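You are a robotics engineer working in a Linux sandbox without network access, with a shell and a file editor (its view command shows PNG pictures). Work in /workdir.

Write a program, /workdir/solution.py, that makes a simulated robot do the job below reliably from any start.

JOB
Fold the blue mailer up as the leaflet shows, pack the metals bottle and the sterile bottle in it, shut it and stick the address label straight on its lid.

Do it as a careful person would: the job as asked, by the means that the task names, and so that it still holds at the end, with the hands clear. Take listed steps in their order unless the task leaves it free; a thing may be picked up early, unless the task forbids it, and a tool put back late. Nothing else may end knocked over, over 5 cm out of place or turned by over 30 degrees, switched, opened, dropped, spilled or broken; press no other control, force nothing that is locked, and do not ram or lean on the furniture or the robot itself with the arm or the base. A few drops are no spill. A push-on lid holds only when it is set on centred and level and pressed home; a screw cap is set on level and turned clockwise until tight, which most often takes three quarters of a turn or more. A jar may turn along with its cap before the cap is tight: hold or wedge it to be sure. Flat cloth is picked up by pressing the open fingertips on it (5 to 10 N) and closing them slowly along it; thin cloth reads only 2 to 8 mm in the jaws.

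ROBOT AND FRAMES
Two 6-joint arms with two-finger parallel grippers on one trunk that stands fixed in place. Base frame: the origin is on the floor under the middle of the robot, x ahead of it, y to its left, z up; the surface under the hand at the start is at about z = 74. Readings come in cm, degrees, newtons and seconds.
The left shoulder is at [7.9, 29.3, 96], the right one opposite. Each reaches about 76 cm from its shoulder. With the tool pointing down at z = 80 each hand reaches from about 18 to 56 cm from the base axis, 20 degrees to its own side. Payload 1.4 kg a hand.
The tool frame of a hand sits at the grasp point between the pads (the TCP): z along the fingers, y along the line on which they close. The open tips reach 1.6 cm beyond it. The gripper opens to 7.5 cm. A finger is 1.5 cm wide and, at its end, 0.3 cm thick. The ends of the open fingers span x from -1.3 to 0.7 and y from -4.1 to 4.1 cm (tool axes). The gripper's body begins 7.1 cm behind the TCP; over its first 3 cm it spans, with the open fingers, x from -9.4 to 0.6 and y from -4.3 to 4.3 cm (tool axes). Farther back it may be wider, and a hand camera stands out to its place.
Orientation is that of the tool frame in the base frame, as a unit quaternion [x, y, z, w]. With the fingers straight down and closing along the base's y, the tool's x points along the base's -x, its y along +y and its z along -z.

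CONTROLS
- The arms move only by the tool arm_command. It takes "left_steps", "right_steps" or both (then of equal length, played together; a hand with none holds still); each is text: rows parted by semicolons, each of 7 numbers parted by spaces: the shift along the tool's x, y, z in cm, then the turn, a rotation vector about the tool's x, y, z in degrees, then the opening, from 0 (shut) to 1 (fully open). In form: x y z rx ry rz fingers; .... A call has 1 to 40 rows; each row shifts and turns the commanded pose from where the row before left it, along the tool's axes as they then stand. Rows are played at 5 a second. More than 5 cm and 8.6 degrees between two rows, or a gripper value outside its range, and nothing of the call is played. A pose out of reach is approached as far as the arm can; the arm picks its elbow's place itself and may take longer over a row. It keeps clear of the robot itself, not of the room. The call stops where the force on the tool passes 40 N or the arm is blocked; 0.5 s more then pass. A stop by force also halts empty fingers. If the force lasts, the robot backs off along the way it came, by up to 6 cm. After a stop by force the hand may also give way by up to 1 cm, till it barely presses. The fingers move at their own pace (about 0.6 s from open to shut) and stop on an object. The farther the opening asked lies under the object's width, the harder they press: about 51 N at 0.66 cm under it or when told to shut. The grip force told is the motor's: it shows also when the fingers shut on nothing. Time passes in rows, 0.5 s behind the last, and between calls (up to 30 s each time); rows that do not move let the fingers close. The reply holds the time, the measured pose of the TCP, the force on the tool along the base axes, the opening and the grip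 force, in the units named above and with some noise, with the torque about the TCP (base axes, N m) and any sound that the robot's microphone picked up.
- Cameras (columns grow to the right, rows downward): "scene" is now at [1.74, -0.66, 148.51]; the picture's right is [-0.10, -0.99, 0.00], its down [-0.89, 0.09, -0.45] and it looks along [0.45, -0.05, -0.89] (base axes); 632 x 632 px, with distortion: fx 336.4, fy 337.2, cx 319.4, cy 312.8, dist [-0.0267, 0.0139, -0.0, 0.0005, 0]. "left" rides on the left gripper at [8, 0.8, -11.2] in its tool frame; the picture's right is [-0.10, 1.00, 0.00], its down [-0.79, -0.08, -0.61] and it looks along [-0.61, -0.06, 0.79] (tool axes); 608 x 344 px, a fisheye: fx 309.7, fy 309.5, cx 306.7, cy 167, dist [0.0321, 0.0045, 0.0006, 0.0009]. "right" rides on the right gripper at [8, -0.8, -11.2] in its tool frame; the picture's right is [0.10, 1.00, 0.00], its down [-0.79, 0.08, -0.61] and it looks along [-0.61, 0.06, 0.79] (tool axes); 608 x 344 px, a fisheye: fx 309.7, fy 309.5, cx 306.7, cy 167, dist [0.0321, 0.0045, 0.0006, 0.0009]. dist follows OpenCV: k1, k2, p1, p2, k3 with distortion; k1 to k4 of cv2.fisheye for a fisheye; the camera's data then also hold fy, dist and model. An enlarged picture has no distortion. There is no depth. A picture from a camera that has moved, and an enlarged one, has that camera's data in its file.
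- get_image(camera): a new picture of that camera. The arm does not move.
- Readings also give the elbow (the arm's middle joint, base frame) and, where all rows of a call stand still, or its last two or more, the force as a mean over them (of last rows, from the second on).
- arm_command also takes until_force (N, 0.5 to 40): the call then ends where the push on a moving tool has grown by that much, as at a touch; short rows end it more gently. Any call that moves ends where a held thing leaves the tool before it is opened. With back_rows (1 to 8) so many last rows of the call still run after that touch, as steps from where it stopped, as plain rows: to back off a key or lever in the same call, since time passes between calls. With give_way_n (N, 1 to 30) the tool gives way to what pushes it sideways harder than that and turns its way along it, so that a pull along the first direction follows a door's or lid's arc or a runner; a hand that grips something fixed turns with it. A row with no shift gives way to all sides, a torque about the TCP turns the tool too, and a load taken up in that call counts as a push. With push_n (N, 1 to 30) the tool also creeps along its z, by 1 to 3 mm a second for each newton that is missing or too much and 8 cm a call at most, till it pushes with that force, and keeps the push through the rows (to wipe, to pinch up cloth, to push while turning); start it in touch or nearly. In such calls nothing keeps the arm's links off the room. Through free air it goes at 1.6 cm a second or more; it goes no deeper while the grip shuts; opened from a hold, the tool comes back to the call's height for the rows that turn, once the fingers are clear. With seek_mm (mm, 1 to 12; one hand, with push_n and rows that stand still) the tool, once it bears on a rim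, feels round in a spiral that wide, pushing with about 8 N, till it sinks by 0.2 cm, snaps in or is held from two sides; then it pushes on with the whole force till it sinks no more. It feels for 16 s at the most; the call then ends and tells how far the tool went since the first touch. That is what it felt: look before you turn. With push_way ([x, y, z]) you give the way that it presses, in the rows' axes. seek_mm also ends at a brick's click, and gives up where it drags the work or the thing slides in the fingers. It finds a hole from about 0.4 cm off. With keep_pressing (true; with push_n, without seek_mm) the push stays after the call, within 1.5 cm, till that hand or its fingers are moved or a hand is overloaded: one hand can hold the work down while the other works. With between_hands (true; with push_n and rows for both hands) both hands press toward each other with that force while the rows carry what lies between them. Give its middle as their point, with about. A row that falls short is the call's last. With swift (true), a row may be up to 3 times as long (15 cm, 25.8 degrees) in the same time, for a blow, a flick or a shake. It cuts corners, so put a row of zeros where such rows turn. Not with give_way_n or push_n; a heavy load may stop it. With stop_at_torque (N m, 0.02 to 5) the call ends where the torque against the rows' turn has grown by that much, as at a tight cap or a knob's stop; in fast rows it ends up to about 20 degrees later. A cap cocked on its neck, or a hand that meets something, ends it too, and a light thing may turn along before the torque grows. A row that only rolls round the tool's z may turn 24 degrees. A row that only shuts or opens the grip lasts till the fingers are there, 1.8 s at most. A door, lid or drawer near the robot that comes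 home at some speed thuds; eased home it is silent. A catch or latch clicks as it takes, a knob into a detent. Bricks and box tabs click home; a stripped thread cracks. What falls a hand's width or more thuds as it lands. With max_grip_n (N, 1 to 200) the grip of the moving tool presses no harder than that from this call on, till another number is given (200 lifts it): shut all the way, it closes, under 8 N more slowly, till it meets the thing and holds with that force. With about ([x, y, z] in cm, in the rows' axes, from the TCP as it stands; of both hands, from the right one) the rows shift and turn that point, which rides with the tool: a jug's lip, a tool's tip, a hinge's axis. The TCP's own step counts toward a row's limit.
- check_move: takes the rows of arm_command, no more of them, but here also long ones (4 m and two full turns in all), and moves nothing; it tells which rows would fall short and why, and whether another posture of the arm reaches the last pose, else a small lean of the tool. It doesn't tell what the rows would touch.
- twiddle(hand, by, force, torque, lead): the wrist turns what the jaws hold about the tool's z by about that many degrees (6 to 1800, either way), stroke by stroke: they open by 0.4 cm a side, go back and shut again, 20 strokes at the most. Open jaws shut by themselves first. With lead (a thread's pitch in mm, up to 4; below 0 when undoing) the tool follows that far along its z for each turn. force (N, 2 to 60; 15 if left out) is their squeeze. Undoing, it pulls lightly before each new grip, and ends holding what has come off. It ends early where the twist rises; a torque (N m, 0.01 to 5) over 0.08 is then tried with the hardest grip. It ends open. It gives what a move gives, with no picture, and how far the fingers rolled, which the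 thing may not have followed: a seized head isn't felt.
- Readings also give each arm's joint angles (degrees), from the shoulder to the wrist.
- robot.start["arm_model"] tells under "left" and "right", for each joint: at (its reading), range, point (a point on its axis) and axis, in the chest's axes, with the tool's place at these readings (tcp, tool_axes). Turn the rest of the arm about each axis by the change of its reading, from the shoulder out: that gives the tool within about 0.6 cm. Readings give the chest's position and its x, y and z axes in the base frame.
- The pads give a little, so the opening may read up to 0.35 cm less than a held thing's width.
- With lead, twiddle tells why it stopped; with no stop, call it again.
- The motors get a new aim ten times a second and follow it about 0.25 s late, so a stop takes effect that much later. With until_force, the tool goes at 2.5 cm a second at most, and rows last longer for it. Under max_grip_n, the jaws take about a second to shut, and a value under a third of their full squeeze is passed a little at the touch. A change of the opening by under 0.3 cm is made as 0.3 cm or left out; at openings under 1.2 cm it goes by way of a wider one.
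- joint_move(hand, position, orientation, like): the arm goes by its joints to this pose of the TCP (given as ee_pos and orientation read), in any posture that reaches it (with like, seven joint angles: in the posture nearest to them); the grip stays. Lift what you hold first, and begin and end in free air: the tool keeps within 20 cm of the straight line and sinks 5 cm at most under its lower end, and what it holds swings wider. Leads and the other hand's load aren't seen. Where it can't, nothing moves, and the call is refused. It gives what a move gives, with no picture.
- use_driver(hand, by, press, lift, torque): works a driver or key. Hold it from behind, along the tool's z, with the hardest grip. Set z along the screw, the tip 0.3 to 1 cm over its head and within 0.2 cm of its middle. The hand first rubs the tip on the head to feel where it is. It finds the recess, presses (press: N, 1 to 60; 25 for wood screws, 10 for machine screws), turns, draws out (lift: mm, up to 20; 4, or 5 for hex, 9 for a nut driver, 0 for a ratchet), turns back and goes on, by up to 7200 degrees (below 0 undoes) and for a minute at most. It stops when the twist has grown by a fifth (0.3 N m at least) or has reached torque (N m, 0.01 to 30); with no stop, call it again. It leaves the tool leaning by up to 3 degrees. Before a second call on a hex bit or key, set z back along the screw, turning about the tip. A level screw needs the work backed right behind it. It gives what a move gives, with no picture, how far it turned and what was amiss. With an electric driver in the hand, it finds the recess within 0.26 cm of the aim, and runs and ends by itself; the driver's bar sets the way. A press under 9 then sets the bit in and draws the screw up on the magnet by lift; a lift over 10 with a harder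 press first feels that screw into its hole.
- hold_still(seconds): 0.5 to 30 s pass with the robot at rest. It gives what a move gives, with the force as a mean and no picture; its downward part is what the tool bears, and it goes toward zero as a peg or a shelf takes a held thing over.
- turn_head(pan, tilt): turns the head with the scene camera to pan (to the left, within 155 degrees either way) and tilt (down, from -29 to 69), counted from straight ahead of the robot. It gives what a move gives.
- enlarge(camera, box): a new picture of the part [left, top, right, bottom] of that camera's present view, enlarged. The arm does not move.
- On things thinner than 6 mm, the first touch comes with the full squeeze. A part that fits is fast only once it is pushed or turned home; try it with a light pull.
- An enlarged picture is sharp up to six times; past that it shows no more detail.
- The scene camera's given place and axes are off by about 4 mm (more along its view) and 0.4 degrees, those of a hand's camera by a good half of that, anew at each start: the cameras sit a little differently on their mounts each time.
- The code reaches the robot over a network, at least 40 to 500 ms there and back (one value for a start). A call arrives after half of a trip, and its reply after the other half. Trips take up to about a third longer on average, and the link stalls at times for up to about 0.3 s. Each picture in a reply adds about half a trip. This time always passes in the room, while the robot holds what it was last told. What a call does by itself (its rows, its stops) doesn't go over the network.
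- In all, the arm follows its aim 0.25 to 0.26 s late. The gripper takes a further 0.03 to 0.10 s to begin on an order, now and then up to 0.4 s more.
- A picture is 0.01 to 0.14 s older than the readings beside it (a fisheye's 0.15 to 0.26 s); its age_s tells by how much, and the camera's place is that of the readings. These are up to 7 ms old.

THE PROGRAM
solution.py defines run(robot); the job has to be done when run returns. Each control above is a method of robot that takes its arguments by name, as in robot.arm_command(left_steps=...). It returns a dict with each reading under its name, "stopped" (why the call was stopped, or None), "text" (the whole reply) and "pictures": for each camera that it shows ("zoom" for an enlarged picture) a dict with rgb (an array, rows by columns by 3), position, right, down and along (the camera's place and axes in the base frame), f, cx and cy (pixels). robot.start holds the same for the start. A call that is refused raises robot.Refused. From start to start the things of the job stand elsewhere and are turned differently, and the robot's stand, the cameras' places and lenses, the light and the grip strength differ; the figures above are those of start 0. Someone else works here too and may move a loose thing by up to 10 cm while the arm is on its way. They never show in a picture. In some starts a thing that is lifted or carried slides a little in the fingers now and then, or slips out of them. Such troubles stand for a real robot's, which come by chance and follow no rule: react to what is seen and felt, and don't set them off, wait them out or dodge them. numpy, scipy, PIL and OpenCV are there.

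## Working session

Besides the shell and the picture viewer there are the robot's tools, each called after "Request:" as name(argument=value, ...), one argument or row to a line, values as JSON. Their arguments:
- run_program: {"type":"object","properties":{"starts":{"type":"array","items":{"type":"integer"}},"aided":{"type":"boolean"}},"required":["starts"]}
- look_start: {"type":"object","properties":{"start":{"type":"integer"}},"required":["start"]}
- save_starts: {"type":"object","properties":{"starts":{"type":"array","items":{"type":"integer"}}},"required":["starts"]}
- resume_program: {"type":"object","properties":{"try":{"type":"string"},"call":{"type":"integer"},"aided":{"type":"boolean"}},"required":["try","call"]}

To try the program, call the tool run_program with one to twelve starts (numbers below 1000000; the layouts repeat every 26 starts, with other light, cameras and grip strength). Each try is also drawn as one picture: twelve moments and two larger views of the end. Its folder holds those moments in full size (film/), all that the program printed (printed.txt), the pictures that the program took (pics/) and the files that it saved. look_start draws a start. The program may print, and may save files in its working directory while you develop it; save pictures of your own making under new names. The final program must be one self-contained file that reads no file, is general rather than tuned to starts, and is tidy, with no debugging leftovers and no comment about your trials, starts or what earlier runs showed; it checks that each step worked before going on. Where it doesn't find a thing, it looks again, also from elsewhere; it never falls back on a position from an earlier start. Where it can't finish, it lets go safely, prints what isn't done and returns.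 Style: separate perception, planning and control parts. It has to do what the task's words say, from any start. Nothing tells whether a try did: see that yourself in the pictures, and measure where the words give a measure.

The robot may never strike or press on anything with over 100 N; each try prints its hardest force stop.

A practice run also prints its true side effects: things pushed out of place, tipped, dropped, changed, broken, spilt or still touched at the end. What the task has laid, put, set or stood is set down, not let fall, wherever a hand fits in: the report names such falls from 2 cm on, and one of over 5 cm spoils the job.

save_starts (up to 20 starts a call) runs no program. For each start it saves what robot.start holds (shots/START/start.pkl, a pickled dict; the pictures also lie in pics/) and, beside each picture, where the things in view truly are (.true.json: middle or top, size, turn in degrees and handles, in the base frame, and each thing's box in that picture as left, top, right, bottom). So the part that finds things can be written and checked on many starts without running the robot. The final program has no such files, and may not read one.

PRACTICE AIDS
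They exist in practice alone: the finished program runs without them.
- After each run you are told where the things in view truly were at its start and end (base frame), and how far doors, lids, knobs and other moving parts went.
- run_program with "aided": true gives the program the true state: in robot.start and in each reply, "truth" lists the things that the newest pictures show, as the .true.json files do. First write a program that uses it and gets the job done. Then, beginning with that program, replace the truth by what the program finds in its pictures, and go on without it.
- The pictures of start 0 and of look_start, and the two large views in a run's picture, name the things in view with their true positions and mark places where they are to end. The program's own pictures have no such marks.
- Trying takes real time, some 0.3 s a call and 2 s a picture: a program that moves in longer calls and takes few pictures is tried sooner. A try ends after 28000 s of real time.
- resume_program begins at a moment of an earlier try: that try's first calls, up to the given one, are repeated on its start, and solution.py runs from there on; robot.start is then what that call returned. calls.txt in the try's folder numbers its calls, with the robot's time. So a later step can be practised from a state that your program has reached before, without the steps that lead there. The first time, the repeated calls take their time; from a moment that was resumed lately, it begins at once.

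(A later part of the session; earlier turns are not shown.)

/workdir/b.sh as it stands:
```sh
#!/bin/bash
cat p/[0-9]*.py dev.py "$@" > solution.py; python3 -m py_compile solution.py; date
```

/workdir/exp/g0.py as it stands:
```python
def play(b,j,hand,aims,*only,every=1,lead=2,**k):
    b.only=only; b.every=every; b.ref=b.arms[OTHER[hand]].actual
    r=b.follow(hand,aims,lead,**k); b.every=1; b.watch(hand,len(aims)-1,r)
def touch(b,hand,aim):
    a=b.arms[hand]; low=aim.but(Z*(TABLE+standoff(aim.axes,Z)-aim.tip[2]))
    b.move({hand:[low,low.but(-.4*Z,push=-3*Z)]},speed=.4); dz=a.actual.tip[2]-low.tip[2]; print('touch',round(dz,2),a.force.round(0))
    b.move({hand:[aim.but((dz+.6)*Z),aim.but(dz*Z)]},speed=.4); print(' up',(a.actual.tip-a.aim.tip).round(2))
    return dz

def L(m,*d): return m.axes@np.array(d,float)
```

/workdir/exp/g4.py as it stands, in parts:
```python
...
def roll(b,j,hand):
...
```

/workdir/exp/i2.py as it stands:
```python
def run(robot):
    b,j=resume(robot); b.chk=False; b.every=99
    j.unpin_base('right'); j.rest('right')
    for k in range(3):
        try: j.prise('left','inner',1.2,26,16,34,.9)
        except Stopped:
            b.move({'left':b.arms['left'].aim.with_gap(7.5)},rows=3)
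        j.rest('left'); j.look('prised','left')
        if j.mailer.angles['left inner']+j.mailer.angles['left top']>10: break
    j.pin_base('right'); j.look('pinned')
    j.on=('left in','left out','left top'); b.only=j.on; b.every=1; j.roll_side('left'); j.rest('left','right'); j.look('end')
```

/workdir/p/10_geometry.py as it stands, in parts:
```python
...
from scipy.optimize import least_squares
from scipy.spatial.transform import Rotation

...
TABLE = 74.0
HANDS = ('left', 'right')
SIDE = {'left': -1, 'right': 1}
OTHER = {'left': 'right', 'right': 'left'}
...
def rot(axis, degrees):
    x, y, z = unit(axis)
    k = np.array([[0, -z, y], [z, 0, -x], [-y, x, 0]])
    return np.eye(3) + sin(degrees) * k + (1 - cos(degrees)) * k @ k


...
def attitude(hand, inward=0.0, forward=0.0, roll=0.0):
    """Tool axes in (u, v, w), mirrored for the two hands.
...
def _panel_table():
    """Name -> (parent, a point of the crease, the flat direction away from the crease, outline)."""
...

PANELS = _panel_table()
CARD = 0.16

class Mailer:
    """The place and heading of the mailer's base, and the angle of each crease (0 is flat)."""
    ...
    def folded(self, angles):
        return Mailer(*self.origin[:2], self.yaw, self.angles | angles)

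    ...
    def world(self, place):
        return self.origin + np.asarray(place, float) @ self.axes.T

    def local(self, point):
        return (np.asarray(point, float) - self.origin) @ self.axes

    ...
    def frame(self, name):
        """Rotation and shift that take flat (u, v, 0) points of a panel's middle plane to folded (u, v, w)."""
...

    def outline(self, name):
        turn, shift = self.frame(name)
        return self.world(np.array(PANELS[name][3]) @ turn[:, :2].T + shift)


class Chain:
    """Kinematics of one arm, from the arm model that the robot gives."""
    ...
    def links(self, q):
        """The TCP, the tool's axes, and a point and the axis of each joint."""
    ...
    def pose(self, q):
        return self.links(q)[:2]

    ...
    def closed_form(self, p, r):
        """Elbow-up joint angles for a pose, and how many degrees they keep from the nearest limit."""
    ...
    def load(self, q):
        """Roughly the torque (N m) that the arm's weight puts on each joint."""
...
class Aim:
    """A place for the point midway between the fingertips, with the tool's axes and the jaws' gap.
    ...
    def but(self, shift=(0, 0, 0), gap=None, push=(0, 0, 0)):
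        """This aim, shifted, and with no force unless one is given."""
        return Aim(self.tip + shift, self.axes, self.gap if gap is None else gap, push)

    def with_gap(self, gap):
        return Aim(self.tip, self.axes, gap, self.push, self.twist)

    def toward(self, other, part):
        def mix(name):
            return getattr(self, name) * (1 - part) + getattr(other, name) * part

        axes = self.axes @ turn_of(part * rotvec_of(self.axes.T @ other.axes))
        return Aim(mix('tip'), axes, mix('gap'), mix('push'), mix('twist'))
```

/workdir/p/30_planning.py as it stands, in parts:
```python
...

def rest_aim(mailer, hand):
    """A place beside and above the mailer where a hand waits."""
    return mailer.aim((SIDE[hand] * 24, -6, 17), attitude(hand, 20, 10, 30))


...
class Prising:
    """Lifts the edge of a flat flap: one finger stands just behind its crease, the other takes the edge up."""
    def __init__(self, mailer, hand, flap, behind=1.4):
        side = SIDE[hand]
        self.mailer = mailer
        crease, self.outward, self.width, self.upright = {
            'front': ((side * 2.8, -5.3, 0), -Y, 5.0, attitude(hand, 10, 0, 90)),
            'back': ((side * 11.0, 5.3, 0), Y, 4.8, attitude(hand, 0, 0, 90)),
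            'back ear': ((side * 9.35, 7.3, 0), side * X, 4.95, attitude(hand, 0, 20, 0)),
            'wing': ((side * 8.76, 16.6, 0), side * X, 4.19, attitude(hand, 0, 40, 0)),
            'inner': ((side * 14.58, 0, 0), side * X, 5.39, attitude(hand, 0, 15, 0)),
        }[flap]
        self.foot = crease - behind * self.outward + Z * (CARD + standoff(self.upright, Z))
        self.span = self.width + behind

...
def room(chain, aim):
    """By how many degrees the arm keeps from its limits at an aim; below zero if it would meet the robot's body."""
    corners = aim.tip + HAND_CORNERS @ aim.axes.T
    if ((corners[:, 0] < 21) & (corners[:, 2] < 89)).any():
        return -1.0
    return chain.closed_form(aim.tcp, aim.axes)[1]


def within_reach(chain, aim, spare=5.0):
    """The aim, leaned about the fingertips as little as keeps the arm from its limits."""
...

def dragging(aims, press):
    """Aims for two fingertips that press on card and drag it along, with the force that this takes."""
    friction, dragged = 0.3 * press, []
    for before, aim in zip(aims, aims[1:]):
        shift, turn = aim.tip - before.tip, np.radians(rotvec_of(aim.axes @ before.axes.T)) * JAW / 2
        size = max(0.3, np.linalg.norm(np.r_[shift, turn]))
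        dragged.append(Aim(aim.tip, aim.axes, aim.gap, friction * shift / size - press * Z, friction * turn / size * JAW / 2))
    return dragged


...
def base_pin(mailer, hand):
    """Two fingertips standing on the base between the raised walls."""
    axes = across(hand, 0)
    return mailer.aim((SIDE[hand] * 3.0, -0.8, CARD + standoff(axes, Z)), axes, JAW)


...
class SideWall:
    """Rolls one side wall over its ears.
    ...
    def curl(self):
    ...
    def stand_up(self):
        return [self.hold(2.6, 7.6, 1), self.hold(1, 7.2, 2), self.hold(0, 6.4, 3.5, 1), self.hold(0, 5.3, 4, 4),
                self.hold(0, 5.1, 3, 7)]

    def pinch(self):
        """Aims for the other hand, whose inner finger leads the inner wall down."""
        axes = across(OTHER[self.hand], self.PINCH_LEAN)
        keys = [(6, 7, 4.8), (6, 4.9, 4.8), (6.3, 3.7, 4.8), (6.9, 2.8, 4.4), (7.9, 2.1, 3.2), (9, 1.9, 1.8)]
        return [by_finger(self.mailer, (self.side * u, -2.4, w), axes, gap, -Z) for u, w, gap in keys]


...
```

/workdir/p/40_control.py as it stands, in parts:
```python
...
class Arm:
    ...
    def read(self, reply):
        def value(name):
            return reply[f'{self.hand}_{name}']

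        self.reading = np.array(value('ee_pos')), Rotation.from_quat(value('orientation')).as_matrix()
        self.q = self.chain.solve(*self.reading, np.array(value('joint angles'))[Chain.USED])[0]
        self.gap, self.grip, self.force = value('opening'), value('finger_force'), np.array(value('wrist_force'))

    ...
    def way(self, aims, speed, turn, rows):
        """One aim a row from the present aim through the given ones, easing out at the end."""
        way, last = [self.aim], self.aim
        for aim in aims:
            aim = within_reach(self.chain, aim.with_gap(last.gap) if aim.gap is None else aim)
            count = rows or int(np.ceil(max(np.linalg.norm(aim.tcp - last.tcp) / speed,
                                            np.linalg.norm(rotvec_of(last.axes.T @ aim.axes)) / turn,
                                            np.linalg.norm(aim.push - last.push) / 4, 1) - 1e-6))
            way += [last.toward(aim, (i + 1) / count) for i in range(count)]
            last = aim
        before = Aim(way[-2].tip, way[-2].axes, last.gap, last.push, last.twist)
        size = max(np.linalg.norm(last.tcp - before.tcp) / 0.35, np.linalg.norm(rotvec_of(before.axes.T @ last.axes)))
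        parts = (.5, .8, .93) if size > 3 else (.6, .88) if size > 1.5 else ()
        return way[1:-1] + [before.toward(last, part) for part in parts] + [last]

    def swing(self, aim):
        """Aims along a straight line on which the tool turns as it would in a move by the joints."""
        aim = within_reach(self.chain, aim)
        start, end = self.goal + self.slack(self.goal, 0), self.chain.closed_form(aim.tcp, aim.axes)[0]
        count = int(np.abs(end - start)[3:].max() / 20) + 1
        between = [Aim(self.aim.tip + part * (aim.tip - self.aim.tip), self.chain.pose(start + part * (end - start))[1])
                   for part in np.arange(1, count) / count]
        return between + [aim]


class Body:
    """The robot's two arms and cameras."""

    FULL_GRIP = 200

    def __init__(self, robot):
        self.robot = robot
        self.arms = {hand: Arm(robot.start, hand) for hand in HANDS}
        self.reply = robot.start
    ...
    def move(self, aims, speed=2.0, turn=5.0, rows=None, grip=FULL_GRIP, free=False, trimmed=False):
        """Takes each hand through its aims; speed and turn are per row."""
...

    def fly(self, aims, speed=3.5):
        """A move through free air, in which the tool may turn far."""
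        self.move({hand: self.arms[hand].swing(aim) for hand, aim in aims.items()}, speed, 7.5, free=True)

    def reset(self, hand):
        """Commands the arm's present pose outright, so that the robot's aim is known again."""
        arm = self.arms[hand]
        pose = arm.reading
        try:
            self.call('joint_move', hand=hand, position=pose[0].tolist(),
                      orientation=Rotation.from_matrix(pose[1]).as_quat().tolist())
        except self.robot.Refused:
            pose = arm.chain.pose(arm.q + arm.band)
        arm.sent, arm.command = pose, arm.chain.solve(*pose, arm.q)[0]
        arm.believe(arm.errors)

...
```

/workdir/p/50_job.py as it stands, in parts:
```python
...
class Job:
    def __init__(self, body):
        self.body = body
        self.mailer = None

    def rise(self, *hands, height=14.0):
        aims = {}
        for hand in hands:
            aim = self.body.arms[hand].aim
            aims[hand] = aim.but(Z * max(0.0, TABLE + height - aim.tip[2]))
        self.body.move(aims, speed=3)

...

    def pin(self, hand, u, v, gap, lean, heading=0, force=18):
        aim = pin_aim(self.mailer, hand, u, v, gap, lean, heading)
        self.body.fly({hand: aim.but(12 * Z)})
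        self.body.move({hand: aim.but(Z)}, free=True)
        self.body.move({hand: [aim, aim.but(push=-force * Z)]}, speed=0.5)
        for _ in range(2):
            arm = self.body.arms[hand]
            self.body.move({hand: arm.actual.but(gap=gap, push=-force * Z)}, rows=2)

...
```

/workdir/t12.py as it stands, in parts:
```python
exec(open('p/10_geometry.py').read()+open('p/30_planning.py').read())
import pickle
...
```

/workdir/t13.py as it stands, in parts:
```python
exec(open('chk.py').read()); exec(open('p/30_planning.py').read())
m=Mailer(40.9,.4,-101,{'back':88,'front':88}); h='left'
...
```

```bash
cd /workdir; cat src/vis.py; cat t5.py; cat t3.py
```

```text
from scipy.optimize import least_squares
from scipy.ndimage import map_coordinates
class Cam:
    def __init__(s,d):
        s.rgb=d['rgb']; s.p=np.array(d['position'],float)
        s.R=Rot.from_matrix(np.column_stack([d['right'],d['down'],d['along']])).as_matrix()
        s.f=d['f']; s.fy=d.get('fy',d['f']); s.c=np.array([d['cx'],d['cy']]); s.dist=d.get('dist'); s.model=d.get('model')
    def project(s,P,pose=None):
        p,R=pose or (s.p,s.R); d=(np.asarray(P,float)-p)@R; z=d[...,2:]; xy=d[...,:2]
        if s.model=='fisheye':
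            r=np.linalg.norm(xy,axis=-1,keepdims=True)+1e-9; t=np.arctan2(r,z); k=s.dist
            n=xy/r*t*(1+k[0]*t**2+k[1]*t**4+k[2]*t**6+k[3]*t**8)
        else:
            n=xy/np.maximum(z,1e-3)
            if s.model:
                k=s.dist; r2=np.minimum((n**2).sum(-1,keepdims=True),4); x,y=n[...,:1],n[...,1:]
                n=n*(1+k[0]*r2+k[1]*r2**2+k[4]*r2**3)+np.concatenate([2*k[2]*x*y+k[3]*(r2+2*x*x),k[2]*(r2+2*y*y)+2*k[3]*x*y],-1)
        return n*[s.f,s.fy]+s.c
half=[(1.1,-10.3),(9.4,-10.3),(9.4,-10.15),(11.8,-10.05),(14.3,-8.6),(14.3,-5.9),(13.9,-5.45),(14.65,-5.4),(14.65,-5.1),(19.97,-4.8),(19.97,4.8),(14.65,5.1),(14.65,5.4),(13.9,5.45),(14.3,5.9),(14.3,8.6),(11.8,10.05),(9.4,10.15),(8.8,10.4),(10,10.85),(11.5,12.4),(12.95,14.9),(12.95,18.7),(8.8,20.2),(8.8,20.7),(8.35,20.7),(8.35,22.9),(8.15,23.8),(7.7,24.5),(7.0,24.95),(6.1,25.1)]
OUTLINE=np.array(half+[(-u,v) for u,v in half[::-1]]+[(-.75,-9.5),(0,-9.2),(.75,-9.5)])
def samples(poly,step=.5,minlen=1.):
    P=[];N=[]
    for a,b in zip(poly,np.roll(poly,-1,0)):
        l=np.linalg.norm(b-a)
        if l<minlen: continue
        k=max(1,int(l/step)); t=(b-a)/l
        for i in range(k): P.append(a+(b-a)*(i+.5)/k); N.append([t[1],-t[0]])
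    return np.c_[P,np.full(len(P),.1)],np.c_[N,np.zeros(len(N))]
def blueness(rgb,blur=1.):
    f=cv2.GaussianBlur(rgb.astype(np.float32),(0,0),blur); return (f[...,2]-f[...,0])/(f[...,2]+f[...,0]+12)
def edge_hits(cam,img,lum,P,N,pose,reach):
    a=cam.project(P,pose); n=cam.project(P+.05*N,pose)-a
    t=cam.project(P+.05*np.cross(Z,N),pose)-a; t/=np.linalg.norm(t,axis=1,keepdims=True); m=np.c_[t[:,1],-t[:,0]]; m*=np.sign((m*n).sum(1))[:,None]
    k=np.arange(-reach-3,reach+3.01,.5); xy=a[:,None]+m[:,None]*k[None,:,None]
    v=map_coordinates(img,[xy[...,1],xy[...,0]],order=1,cval=np.nan); L=map_coordinates(lum,[xy[...,1],xy[...,0]],order=1,cval=np.nan)
    g=np.nan_to_num(v[:,4:-8]-v[:,8:-4]); i=g.argmax(1); r=np.arange(len(a)); i=np.clip(i,1,g.shape[1]-2)
    den=g[r,i-1]-2*g[r,i]+g[r,i+1]; sub=np.clip(np.where(den<-1e-6,.5*(g[r,i-1]-g[r,i+1])/np.minimum(den,-1e-6),0),-1,1)
    ok=(g[r,i]>.08)&(L[r,i+12]>L[r,i]*1.0)&(v[r,i]>.22)
    return a+m*(k[i+6]+sub*.5)[:,None],m,ok
MASS=[(1,1.4),(2,1.0),(3,.45),(4,.4),(5,.7)]
def gravity(k,q):
    p,R,P,A,T=k.chain(q); C=[(P[1]+P[2])/2,(P[2]+P[3])/2,P[4],P[5],p+R@np.array([-4,0,-9.])]
    g=np.zeros(6)
    for (i,m),c in zip(MASS,C): g[:i+1]+=np.cross((c-P[:i+1])/100,-Z*9.81*m).dot(np.eye(3)).__mul__(A[:i+1]).sum(1)
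    return g
G0=np.array([0,11.,5.4,.5,0,0])
PRIOR=np.r_[np.zeros(6),0,.13,.2,.5,.8,0,-.15,-.08,-.03,-.05,-.03,-.08,np.zeros(6)]
SIGMA=np.r_[1,1.5,2.5,3,2,2.5,1e-3,.008,.015,.1,.12,1e-3,[.02]*6,[.2]*3,[.25]*3]
def true_q(y,q,g,sg): return q+y[:6]+y[6:12]*(g-G0)+y[12:18]*sg
def cam_pose(k,y,q,g,sg,mount):
    p,R=k.fk(true_q(y,q,g,sg)); return p+R@(mount[0]+y[18:21]),R@Rot.from_rotvec(np.radians(y[21:24])).as_matrix()@mount[1]
exec(open('t3.py').read().split("if __name__")[0])
res=pickle.load(open('calres.pkl','rb')); CAL={}
for s in (20,13):
  st=pickle.load(open(f'shots/{s}/start.pkl','rb')); c,M=mtrue(s); P0,N0=samples(OUTLINE); P=P0@M.T+c; N=N0@M.T; acc=[]
  for hand in('right','left'):
    k=Kin(st,hand); V=[]
    for (h,pic,r,sg),d in zip([a for a in pickle.load(open(f'runs/014_start{s}/cal.pkl','rb')) if a[0]==hand],res[s,hand]):
        cam=Cam(pic); tcp=np.array(r[h+'_ee_pos']); Rt=Rot.from_quat(r[h+'_orientation']).as_matrix(); q=k.ik(tcp,Rt,joints(r,h))[0]; x=d[1]
        Q=Rot.from_rotvec(np.radians(x[3:])).as_matrix()
        V.append(dict(cam=cam,q=q,g=gravity(k,q),sg=sg,mount=(Rt.T@(cam.p-tcp),Rt.T@cam.R),img=blueness(cam.rgb),lum=cam.rgb.astype('f').mean(2),pose=(tcp+x[:3]+Q@(cam.p-tcp),Q@cam.R)))
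    y=PRIOR.copy()
    for it in range(3):
        for v in V: v['e']=edge_hits(v['cam'],v['img'],v['lum'],P,N,v['pose'],4)
        def f(y):
            out=[]
            for v in V:
                hit,m,ok=v['e']; v['pose']=cam_pose(k,y,v['q'],v['g'],v['sg'],v['mount']); out.append(((v['cam'].project(P[ok],v['pose'])-hit[ok])*m[ok]).sum(1)/3)
            return np.r_[np.concatenate(out),(y-PRIOR)/SIGMA]
        t=time.time(); o=least_squares(f,y,loss='soft_l1',f_scale=1,x_scale=SIGMA); y=o.x; f(y)
    print(s,hand,'px %.2f'%(3*np.sqrt(np.mean(o.fun[:-24]**2))),'%.1fs'%(time.time()-t),y[:6],y[6:12],y[12:18],y[18:]); CAL[s,hand]=y
    print('   ',np.sqrt(np.mean([(k.fk(true_q(y,v['q'],v['g'],v['sg']))[0]-k.fk(v['q'])[0]-d[1][:3])**2 for v,d in zip(V,res[s,hand])],0)))
print({k:v.round(3).tolist() for k,v in CAL.items()},file=open('cal.txt','w'))
exec(open('src/base.py').read()); exec(open('src/vis.py').read())
import json,glob
def mtrue(s):
    T={}
    for f in glob.glob(f'shots/{s}/pics/*.true.json'):
        for t in json.load(open(f))['things']: T[t['name'][12:]]=t
    loc={'':(0,0),'back wall':(0,7.82),'front wall':(0,-7.74),'lid':(0,15.5),'tuck flap':(0,22.86)}
    for n,g in(('left',-1),('right',1)):
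        for k,(u,v) in {'back ear':(11.63,7.65),'front ear':(11.63,-7.64),'inner wall':(17.51,0),'outer wall':(12.08,0),'wall top':(14.83,0),'lid wing':(10.6,15.68)}.items(): loc[n+' '+k]=(g*u,v)
    ks=[k for k in loc if k in T and k and T[k]['name'].startswith('blue')]
    A=np.array([loc[k] for k in ks]); B=np.array([T[k]['centre'][:2] for k in ks]); a=(A-A.mean(0))@[1,1j]; b=(B-B.mean(0))@[1,1j]
    yaw=np.degrees(np.angle((b*a.conj()).sum())); M=rot(Z,yaw); return np.r_[B.mean(0)-M[:2,:2]@A.mean(0),74],M
if __name__=='__main__':
  res={}
  for s in (20,13):
    c,M=mtrue(s); P,N=samples(OUTLINE); P=P@M.T+c; N=N@M.T; ims=[]
    for h,pic,r,sg in pickle.load(open(f'runs/014_start{s}/cal.pkl','rb')):
        cam=Cam(pic); img=blueness(cam.rgb); lum=cam.rgb.astype('f').mean(2); tcp=np.array(r[h+'_ee_pos']); x=np.zeros(6)
        def pose(x):
            Q=Rot.from_rotvec(np.radians(x[3:])).as_matrix(); return tcp+x[:3]+Q@(cam.p-tcp),Q@cam.R
        for reach in (22,14,8,4,3):
            hit,m,ok=edge_hits(cam,img,lum,P,N,pose(x),reach)
            o=least_squares(lambda x:np.r_[((cam.project(P[ok],pose(x))-hit[ok])*m[ok]).sum(1),x[:3]*.5,x[3:]*.1],x,loss='cauchy',f_scale=max(.7,reach/5)); x=o.x
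        Rt=Rot.from_quat(r[h+'_orientation']).as_matrix()
        print(s,h[0],ok.sum(),'%.2f'%np.median(np.abs(o.fun)),joints(r,h).round(0),x[:3],x[3:].round(1),'tool',(Rt.T@x[3:]).round(1))
        res.setdefault((s,h),[]).append((joints(r,h),x,ok.sum(),sg,o.jac))
        im=cam.rgb[:,:,::-1].copy()
        for a,k in zip(cam.project(P,pose(x)),ok): cv2.circle(im,tuple(a.astype(int).tolist()),1,(0,255,0) if k else (0,0,255),-1)
        ims.append(cv2.resize(im,(304,172)))
    cv2.imwrite(f'v/a{s}.png',np.vstack([np.hstack(ims[i:i+6]) for i in (0,6,12)]))
  pickle.dump(res,open('calres.pkl','wb'))
```

```bash
cd /workdir; python3 - <<'E'
s=open('p/30_planning.py').read()
s=s.replace('''def rest_aim(mailer, hand):
    """A place beside and above the mailer where a hand waits."""
    return mailer.aim((SIDE[hand] * 24, -6, 17), attitude(hand, 20, 10, 30))
''','''def rest_aim(hand):
    """A place beside and above the work where a hand waits."""
    return Mailer(39, 0, -90).aim((SIDE[hand] * 26, -6, 17), attitude(hand, 20, 10, 30))
''')
s=s.replace('''def dragging(aims, press):''','''def swing(chain, start, end):
    """Aims along a straight line on which the tool turns as it would in a move by the joints."""
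    a, b = (chain.closed_form(aim.tcp, aim.axes)[0] for aim in (start, end))
    count = int(max(np.abs(b - a)[3:].max() / 15, np.linalg.norm(end.tip - start.tip) / 3.4)) + 1
    straight = np.abs(b - a)[3:].max() < 50
    between = [start.toward(end, part) if straight else
               Aim(start.tip + part * (end.tip - start.tip), chain.pose(a + part * (b - a))[1], start.toward(end, part).gap)
               for part in np.arange(1, count) / count]
    return between + [end]


def arm_balls(chain, aim, hand):
    """Balls (x, y, z, radius) that cover the forearm, the wrist, the gripper's motor and its camera."""
    _, _, joints, axes = chain.links(chain.closed_form(aim.tcp, aim.axes)[0])
    camera = np.array([8, -0.8 * SIDE[hand], -12.8])
    on_tool = [(-4.4, 0, -14, 3.6), (-4.4, 0, -16.6, 3.6), (-4.4, 0, -19, 3.6), (*camera, 2.1), (5, 0, -13.9, 1), (2, 0, -15, 1)]
    balls = [(*(aim.tip + aim.axes @ ball[:3]), ball[3]) for ball in np.array(on_tool)]
    wrist = np.array(balls[1][:3])
    out = axes[4] * np.sign(np.cross(axes[4], wrist - joints[3]) @ np.cross(Z, wrist - joints[0]))
    balls += [(*(wrist + out * length), 3.4) for length in (2.7, 5.5)]
    balls += [(*(wrist + part * (joints[3] - wrist)), 3.6) for part in (0.33, 0.67, 1)]
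    return np.array(balls + [(*(joints[3] + part * (joints[2] - joints[3])), 4) for part in np.arange(1, 9) / 8])


def gripper_points(aim):
    outline = [(x, y * (4.5 if depth > 8 else aim.gap / 2 + 0.25 * depth), -depth)
               for depth in (0, 3, 6, 8.7, 12) for y in (-1, 1) for x in np.linspace(0.6, max(-9.4, -0.6 - 0.93 * depth), 3)]
    return aim.tip + np.array(outline) @ aim.axes.T


class Surroundings:
    """What one arm has to keep clear of: the table, the mailer, the other arm and further things."""

    def __init__(self, chain, hand, mailer, other_chain, other_aim, things=()):
        self.chain, self.hand, self.mailer = chain, hand, mailer
        points = np.vstack([mailer.cloud(), gripper_points(other_aim)])
        self.balls = np.vstack([np.c_[points, np.zeros(len(points))], arm_balls(other_chain, other_aim, OTHER[hand]), *things])

    def clearance(self, aim):
        if room(self.chain, aim) < 0:
            return -5.0
        points, radii = self.balls[:, :3], self.balls[:, 3]
        x, y, z = ((points - aim.tip) @ aim.axes).T
        half_width = np.minimum(4.5, aim.gap / 2 + np.maximum(0.22 - 0.177 * z, -0.41 - 0.387 * z) + 4.5 * (z < -8.7))
        gripper = np.max([x - 0.6, (0.93 * z - 0.6 - x) * 0.73, -9.4 - x, abs(y) - half_width, z, -12 - z], 0)
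        balls = arm_balls(self.chain, aim, self.hand)
        return min((gripper - radii).min(), (cdist(balls[:, :3], points) - radii - balls[:, 3:]).min(),
                   (balls[:, 2] - balls[:, 3]).min() - TABLE, gripper_points(aim)[:, 2].min() - TABLE)

    def route(self, start, end, wanted=2.5):
        """Aims for a short way from start to end that keeps clear; near its ends it only has to gain room."""
        side, chain = SIDE[self.hand], self.chain
        shifts = np.array([(0, 0, 0), (0, 0, 6), (0, -5, 6), (7, 0, 4), (7, -5, 8), (0, -8, 11), (0, 0, 14), (13, -5, 12),
                           (13, 3, 6), (6, -8, 18)]) * (side, 1, 1) @ rot(Z, -90).T
        limits = [(aim.tip, min(wanted, self.clearance(aim)) - 0.3) for aim in (start, end)]

        def lack(aims):
            worst = 0.0
            for aim in aims:
                need = min(wanted, *(least + 0.2 * np.linalg.norm(aim.tip - tip) for tip, least in limits))
                worst = max(worst, need - self.clearance(aim))
            return worst

        def stations(aim):
            found = []
            for shift in [*shifts, -8 * aim.axes[:, 2]]:
                try:
                    station = within_reach(chain, aim.but(shift))
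                except Trouble:
                    continue
                found.append((station, lack(swing(chain, aim, station)), np.linalg.norm(shift)))
            return found

        pairs = sorted(itertools.product(stations(start), stations(end)),
                       key=lambda pair: 30 * max(pair[0][1], pair[1][1]) + pair[0][2] + pair[1][2]
                       + np.linalg.norm(pair[0][0].tip - pair[1][0].tip))
        best = (np.inf, None)
        for (a, lack_a, _), (b, lack_b, _) in pairs:
            if max(lack_a, lack_b) < best[0]:
                middle = swing(chain, a, b)
                worst = max(lack_a, lack_b, lack(middle))
                if worst < best[0]:
                    best = (worst, [a, *middle, end])
                if worst <= 0:
                    break
        return best[1], best[0]


def dragging(aims, press):''')
open('p/30_planning.py','w').write(s)
s=open('p/10_geometry.py').read()
s=s.replace("from scipy.spatial.transform","from scipy.spatial.distance import cdist\nfrom scipy.spatial.transform")
s=s.replace('''PANELS = _panel_table()
''','''def _scatter(outline, step=1.0):
    """Points all over a flat outline."""
    corners = np.array(outline, np.float32)
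    inside = [point for point in itertools.product(*map(np.arange, corners.min(0) + step / 2, corners.max(0), (step, step)))
              if cv2.pointPolygonTest(corners, tuple(map(float, point)), False) > 0]
    rim = [np.linspace(a, b, int(np.linalg.norm(b - a) / step) + 2) for a, b in zip(corners, np.roll(corners, -1, 0))]
    return np.vstack(rim + inside)


PANELS = _panel_table()
SCATTER = {name: _scatter(panel[3]) for name, panel in PANELS.items()}
''')
s=s.replace('''    def outline(self, name):
        turn, shift = self.frame(name)
        return self.world(np.array(PANELS[name][3]) @ turn[:, :2].T + shift)
''','''    def placed(self, name, flat_points):
        """Where flat points of a panel are in the base frame."""
        turn, shift = self.frame(name)
        return self.world(np.asarray(flat_points) @ turn[:, :2].T + shift)

    def outline(self, name):
        return self.placed(name, PANELS[name][3])

    def cloud(self):
        return np.vstack([self.placed(name, points) for name, points in SCATTER.items()])
''')
open('p/10_geometry.py','w').write(s)
s=open('p/40_control.py').read()
a=s.index('    def swing(self, aim):'); b=s.index('class Body:')
s=s[:a].rstrip()+'\n\n\n'+s[b:]
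a=s.index('    def fly(self'); b=s.index('    def reset(')
s=s[:a]+s[b:]
s=s.replace("last = aim\n        before","last = aim\n        before")
open('p/40_control.py','w').write(s)
s=open('p/50_job.py').read()
a=s.index('    def rise('); b=s.index('    def pin(')
s=s[:a]+'''    def travel(self, hand, aim):
        """A move through free air, round whatever is in the way."""
        arm, other = self.body.arms[hand], self.body.arms[OTHER[hand]]
        around = Surroundings(arm.chain, hand, self.mailer, other.chain, other.aim, self.things)
        aim = within_reach(arm.chain, aim.with_gap(arm.aim.gap) if aim.gap is None else aim)
        route, lack = around.route(arm.aim.but(), aim)
        if lack > 0: print('LACK', hand, round(lack, 1), self.mailer.local(aim.tip).round(), round(around.clearance(arm.aim), 1), round(around.clearance(aim), 1))
        self.body.move({hand: route}, speed=3.5, turn=7.5, free=True)

    def rest(self, *hands):
        for hand in hands:
            self.travel(hand, rest_aim(hand))

'''+s[b:]
s=s.replace("self.mailer = None\n","self.mailer = None\n        self.things = []\n")
import re
s=re.sub(r'(self\.)?body\.fly\(\{hand: (.*)\}\)',r'self.travel(hand, \2)',s)
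open('p/50_job.py','w').write(s)
E
cat > off.py <<'E'
import glob,pickle,time
exec(''.join(open(f).read() for f in sorted(glob.glob('p/[0-9]*.py'))))
np.set_printoptions(precision=1,suppress=True,linewidth=170)
ST=pickle.load(open('shots/20/start.pkl','rb')); CH={h:Chain(ST,h) for h in HANDS}
E
cat > t14.py <<'E'
exec(open('off.py').read())
m=Mailer(39.7,.6,-95,{'back':88,'front':88,'right outer':90,'right top':90,'right inner':90,'right back ear':90,'right front ear':90,'left back ear':85,'left front ear':85})
S=Surroundings(CH['right'],'right',m,CH['left'],rest_aim('left').with_gap(0))
a=base_pin(m,'right').but(m.axes@[0,-3,10]); r=rest_aim('right').with_gap(7.5)
print(len(S.balls),S.clearance(a),S.clearance(r),S.clearance(base_pin(m,'right')))
t=time.time(); R,l=S.route(a,r); print(time.time()-t,l,[m.local(x.tip) for x in R])
print([round(S.clearance(x),1) for x in swing(CH['right'],a.but(4*Z),r)])
E
python3 t14.py; grep -n "fly" p/*.py exp/f1.py exp/g0.py
```

```text
1726 3.9506452606784586 16.040444550805972 0.1599999999999966
0.11590218544006348 0.0 [array([ 3. , -3.8, 10.4]), array([ 6. , -3.9, 11.3]), array([ 9. , -3.9, 12.1]), array([12. , -4. , 12.9]), array([15. , -4.1, 13.7]), array([18.1, -4.1, 14.5]), array([21.1, -4.2, 15.4]), array([24.1, -4.3, 16.2]), array([27.1, -4.4, 17. ]), array([27.1, -4.4, 17. ])]
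[np.float64(7.1), np.float64(7.0), np.float64(7.3), np.float64(8.2), np.float64(9.8), np.float64(11.9), np.float64(14.2), np.float64(16.0)]
```

```bash
cd /workdir; cat > near.py <<'E'
def near(chain,hand,aim,m,other=None,deep=2.5):
    res=[]; balls=arm_balls(chain,aim,hand); gap=aim.gap or 0
    sets=[(k,m.placed(k,P),0) for k,P in SCATTER.items()]
    if other: ob=arm_balls(other[0],other[1],OTHER[hand]); sets+=[('other',gripper_points(other[1].with_gap(other[1].gap or 0)),0),('otherarm',ob[:,:3],ob[:,3])]
    for k,P,r in sets:
        x,y,z=((P-aim.tip)@aim.axes).T; d=-z; y=abs(y); t=np.maximum(.22+.177*d,.75+.387*(d-3))
        f=np.max([x-.6,(-.6-.93*d-x)*.73,-9.4-x,gap/2-y,(y-gap/2-t)*.95,deep-d,d-8.7],0)-r; f=np.where(d>deep,f,9)
        b=np.max([x-.6,-9.4-x,y-4.5,8.7-d,d-12],0)-r; D=cdist(balls[:,:3],P)-r-balls[:,3:]
        res+=[(f.min(),'finger/'+k),(b.min(),'body/'+k),(D.min(),('cam' if D.min(1).argmin() in(3,4,5) else 'arm')+'/'+k)]
    G=gripper_points(aim.with_gap(gap))[6:]; res+=[(G[:,2].min()-TABLE,'table'),((balls[:,2]-balls[:,3]).min()-TABLE,'arm/table')]
    r=min(res); return '%.1f %s j%.0f'%(r[0],r[1].replace('left ','L').replace('right ','R'),room(chain,aim))
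E
cat > t14.py <<'E'
exec(open('off.py').read()); exec(open('near.py').read())
m=Mailer(39.7,.6,-95,{'back':88,'front':88,'right outer':90,'right top':90,'right inner':90,'right back ear':90,'right front ear':90,'left back ear':85,'left front ear':85})
for fw,v in ((15,0),(25,-1),(30,-2),(35,-2),(30,-3)):
    P=Prising(m,'left','inner',1.2); P.upright=attitude('left',0,fw,0); P.foot[1]=v
    print(fw,v,[near(CH['left'],'left',P.aim(t),m) for t in (0,15,25,34)])
E
python3 t14.py
```

```text
15 0 ['-0.7 body/Lwing j62', '-1.3 arm/tuck j61', '-2.3 arm/tuck j53', '-2.2 arm/tuck j45']
25 -1 ['1.4 body/Lwing j47', '0.5 finger/Lfront ear j54', '-0.5 finger/Lfront ear j55', '-0.8 finger/Lfront ear j47']
30 -2 ['2.0 finger/front j39', '0.4 finger/front j46', '-0.6 finger/front j52', '-0.9 finger/front j45']
35 -2 ['2.0 finger/front j34', '0.4 finger/front j40', '-0.6 finger/front j46', '-1.0 finger/front j43']
30 -3 ['2.2 finger/front j37', '0.6 finger/front j44', '-0.5 finger/front j50', '-0.9 finger/front j45']
```

```bash
cd /workdir; sed -i "s/'inner': ((side \* 14.58, 0, 0), side \* X, 5.39, attitude(hand, 0, 15, 0))/'inner': ((side * 14.58, 0.3, 0), side * X, 5.39, attitude(hand, 0, 29, 0))/" p/30_planning.py
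cat > t14.py <<'E'
exec(open('off.py').read()); exec(open('near.py').read())
m=Mailer(39.7,.6,-90,{'back':88,'front':88,'right outer':90,'right top':90,'right inner':90,'right back ear':90,'right front ear':90,'left back ear':85,'left front ear':85})
P=Prising(m,'left','inner',1.2); print([near(CH['left'],'left',P.aim(t),m) for t in (0,15,25,34)])
W=SideWall(m,'left'); pin=(CH['right'],base_pin(m,'right'))
print([near(CH['left'],'left',a,m,pin) for a in W.curl()[::3]+W.stand_up()])
m2=m.folded({'left outer':90,'left top':60,'left inner':20})
print([near(CH['right'],'right',a,m2,(CH['left'],W.stand_up()[-1])) for a in W.pinch()])
E
python3 t14.py;  ./b.sh exp/f1.py exp/g0.py exp/i2.py
```

```text
['1.2 body/Lwing j43', '0.4 finger/Lfront ear j51', '-0.4 finger/Lfront ear j52', '-0.9 finger/Lfront ear j45']
['1.7 table j40', '2.9 table j40', '5.2 table j39', '6.9 table j38', '6.4 body/Linner j36', '5.6 body/Linner j35', '3.5 body/Linner j29', '1.6 finger/Lwing j32', '1.2 finger/Lwing j33', '1.2 finger/Lwing j33', '1.3 finger/Lwing j33']
['3.0 body/tuck j65', '0.7 finger/Linner j65', '-0.2 finger/Linner j65', '-0.4 finger/Linner j65', '-0.7 finger/Linner j64', '-0.7 finger/Linner j64']
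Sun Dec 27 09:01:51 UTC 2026
```

Request:
resume_program(
  try="062_start20",
  call=383,
  aided=true,
)

```text
start 20: the program ran to its end; ended at 866 s after 60 calls; force stops 0; side effects: none; picture: runs/065_start20/film.png
truly, at the start (base frame, cm): blue mailer middle [37.1, 5.7, 74.1], turned -92.0 degrees; metals bottle middle [34.9, 36.2, 75.7], turned 122.0 degrees; blue mailer inside top [37.5, 5.6, 74.2], turned -92.0 degrees; sterile bottle middle [55.1, 32.0, 75.7], turned -4.0 degrees; address label middle [40.3, -43.4, 81.5], turned -75.0 degrees; blue mailer left inner wall middle [37.8, 23.2, 74.1], turned to 0.0 degrees (shut 90.0, open 0.0); blue mailer left wall top middle [37.7, 20.5, 74.1], turned to 0.0 degrees (shut 90.0, open 0.0); blue mailer right front ear middle [29.1, -5.7, 74.1], turned to -0.0 degrees (shut 90.0, open 0.0); blue mailer left front ear middle [29.9, 17.6, 74.1], turned to -0.0 degrees (shut 90.0, open 0.0); blue mailer left outer wall middle [37.6, 17.8, 74.1], turned to 0.0 degrees (shut 90.0, open 0.0); blue mailer right outer wall middle [36.7, -6.4, 74.1], turned to 0.0 degrees (shut 90.0, open 0.0); blue mailer right wall top middle [36.6, -9.2, 74.1], turned to 0.0 degrees (shut 90.0, open 0.0); blue mailer right inner wall middle [36.5, -11.8, 74.1], turned to 0.0 degrees (shut 90.0, open 0.0); blue mailer left back ear middle [45.2, 17.0, 74.1], turned to 0.0 degrees (shut 90.0, open 0.0); blue mailer front wall middle [29.4, 5.9, 74.1], turned to 0.0 degrees (shut 90.0, open 0.0); blue mailer right back ear middle [44.3, -6.2, 74.1], turned to 0.0 degrees (shut 90.0, open 0.0)
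truly, at the end (base frame, cm): blue mailer middle [38.2, -2.4, 74.1], turned -108.0 degrees; metals bottle middle [34.9, 36.2, 75.7], turned 122.0 degrees; blue mailer inside top [38.6, -2.5, 74.2], turned -108.0 degrees; sterile bottle middle [55.1, 32.0, 75.7], turned -4.0 degrees; address label middle [40.3, -43.4, 81.5], turned -75.0 degrees; blue mailer right lid wing middle [39.9, -14.0, 84.5], turned to 13.6 degrees (shut 90.0, open 0.0); blue mailer right wall top middle [35.3, -11.3, 79.1], turned to 95.8 degrees (shut 90.0, open 0.0); blue mailer right outer wall middle [35.2, -11.5, 76.6], turned to 89.5 degrees (shut 90.0, open 0.0); blue mailer right back ear middle [38.2, -12.3, 76.5], turned to 89.4 degrees (shut 90.0, open 0.0); blue mailer right inner wall middle [35.4, -11.0, 76.6], turned to 83.3 degrees (shut 90.0, open 0.0); blue mailer left wall top middle [42.1, 9.6, 78.3], turned to 60.7 degrees (shut 90.0, open 0.0); blue mailer right front ear middle [32.3, -10.3, 76.6], turned to 89.4 degrees (shut 90.0, open 0.0); blue mailer left inner wall middle [41.5, 7.5, 79.8], turned to 35.7 degrees (shut 90.0, open 0.0); blue mailer left front ear middle [38.2, 7.6, 76.6], turned to 85.0 degrees (shut 90.0, open 0.0); label feeder middle [44.4, -42.3, 77.7], turned -75.0 degrees; blue mailer left outer wall middle [41.7, 8.2, 76.1], turned to 51.8 degrees (shut 90.0, open 0.0)
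truly, parts that move: blue mailer left inner wall turns from 90 (shut) to 0 (open) degrees: 0 at the start, 0 to 62 on the way, 35.7 at the end; blue mailer left wall top turns from 90 (shut) to 0 (open) degrees: 0 at the start, -0.4 to 102.7 on the way, 60.7 at the end; blue mailer right front ear turns from 90 (shut) to 0 (open) degrees: -0 at the start, -0 to 89.4 on the way, 89.4 at the end; blue mailer left front ear turns from 90 (shut) to 0 (open) degrees: -0 at the start, -0 to 90.1 on the way, 85 at the end; blue mailer left outer wall turns from 90 (shut) to 0 (open) degrees: 0 at the start, -0.1 to 90.5 on the way, 51.8 at the end; blue mailer right outer wall turns from 90 (shut) to 0 (open) degrees: 0 at the start, 0 to 89.5 on the way, 89.5 at the end; blue mailer right wall top turns from 90 (shut) to 0 (open) degrees: 0 at the start, 0 to 96 on the way, 95.8 at the end; blue mailer right inner wall turns from 90 (shut) to 0 (open) degrees: 0 at the start, 0 to 83.3 on the way, 83.3 at the end
STOP 11 stopped in row 7 (left hand): the arm was blocked (hand on something outside); the commanded pose is now the measured one
prised #14 [40.0, 0.1, 74.1] -96.0 0 LBE=82 LFE=84 LW=-12
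STOP 18 stopped in row 8 (left hand): the arm was blocked (hand on something outside); the commanded pose is now the measured one
prised #21 [40.2, -0.1, 74.1] -97.0 0 LBE=82 LFE=84 LW=-12
STOP 25 stopped in row 8 (left hand): the arm was blocked (hand on something outside); the commanded pose is now the measured one
prised #28 [40.3, -0.2, 74.1] -97.0 0 LBE=82 LFE=83 LW=-12
pinned #34 [40.3, -0.2, 74.1] -97.0 0 back=88 front=87 LBE=82 LFE=83 LW=-12 RBE=89 RFE=89 RI=83 RW=14 RO=90 RT=96
0/4 e[-1.7 -0.2 -1.5] F[ 2.  8. -2.] #39 [40.3, -0.2, 74.1] -97.0 0 LI=6 LT=6
5/4 e[ 0.7 -0.3  0.1] F[ 4.  2. -2.] #40 [40.3, -0.2, 74.1] -97.0 0 LI=11 LO=14 LT=12
9/9 e[ 0.6 -0.5 -0.4] F[ 4.  2. -4.] #41 [40.3, -0.2, 74.1] -97.0 0 LI=7 LO=39 LT=11
13/13 e[ 0.3 -0.2  0.1] F[ 4.  2. -2.] #42 [40.3, -0.2, 74.1] -97.0 0 LI=6 LO=60 LT=11
15/15 e[ 0.1 -0.   0.1] F[ 4.  1. -2.] #43 [40.3, -0.2, 74.1] -97.0 0 LI=6 LO=69 LT=11
held L[-9.6  1.8  2.7]3.7 F[-8. -3. 10.] R[ 2.7 -0.4  1.6]7.5 F[ 0.  0. 23.] #44 [40.3, -0.2, 74.1] -97.0 0 LI=7 LO=90 LT=102
led L[-8.6  1.4  2.6]3.7 F[-3. -2.  8.] R[-8.5 -2.2  3.5]4.5 F[ 4. -2.  3.] #47 [40.1, -1.4, 74.1] -95.0 0 LI=52 LO=90 LT=103
home L[-9.   1.   3.2]3.6 F[-2.  1. -3.] R[-9.9 -1.9  3.2]2.7 F[ 7. -4.  6.] #50 [37.5, 0.2, 74.1] -119.0 0 LI=61 LO=90 LT=101
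pressed 12 L[-9.   1.4  2.7]3.8 F[-3.  1. 14.] R[-9.9 -1.9  3.2]2.7 F[ 8. -3.  6.] #51 [37.6, 0.2, 74.1] -118.0 0 LI=62 LO=89 LT=100
pressed 20 L[-9.2  1.4  2.5]3.8 F[ 0.  3. 17.] R[-9.9 -1.9  3.2]2.6 F[ 7. -3.  5.] #52 [37.6, 0.2, 74.1] -118.0 0 LI=62 LO=89 LT=101
pressed 26 L[-9.2  1.6  2.6]3.8 F[ 2.  5. 20.] R[-9.9 -1.9  3.2]2.7 F[ 8. -3.  7.] #53 [37.6, 0.2, 74.1] -118.0 0 LI=62 LO=89 LT=101
pressed 31 L[-9.4  1.7  2.4]3.9 F[-2.  4. 25.] R[-9.9 -1.9  3.2]2.6 F[ 8. -3.  5.] #54 [37.6, 0.2, 74.1] -118.0 0 LI=62 LO=89 LT=101
end #60 [38.2, -2.4, 74.1] -108.0 0 back=88? front=87? LBE=86? LFE=85 LI=36 LW=-12? LO=52 LT=61 RBE=89 RFE=89 RI=83 RW=14 RO=90 RT=96
```

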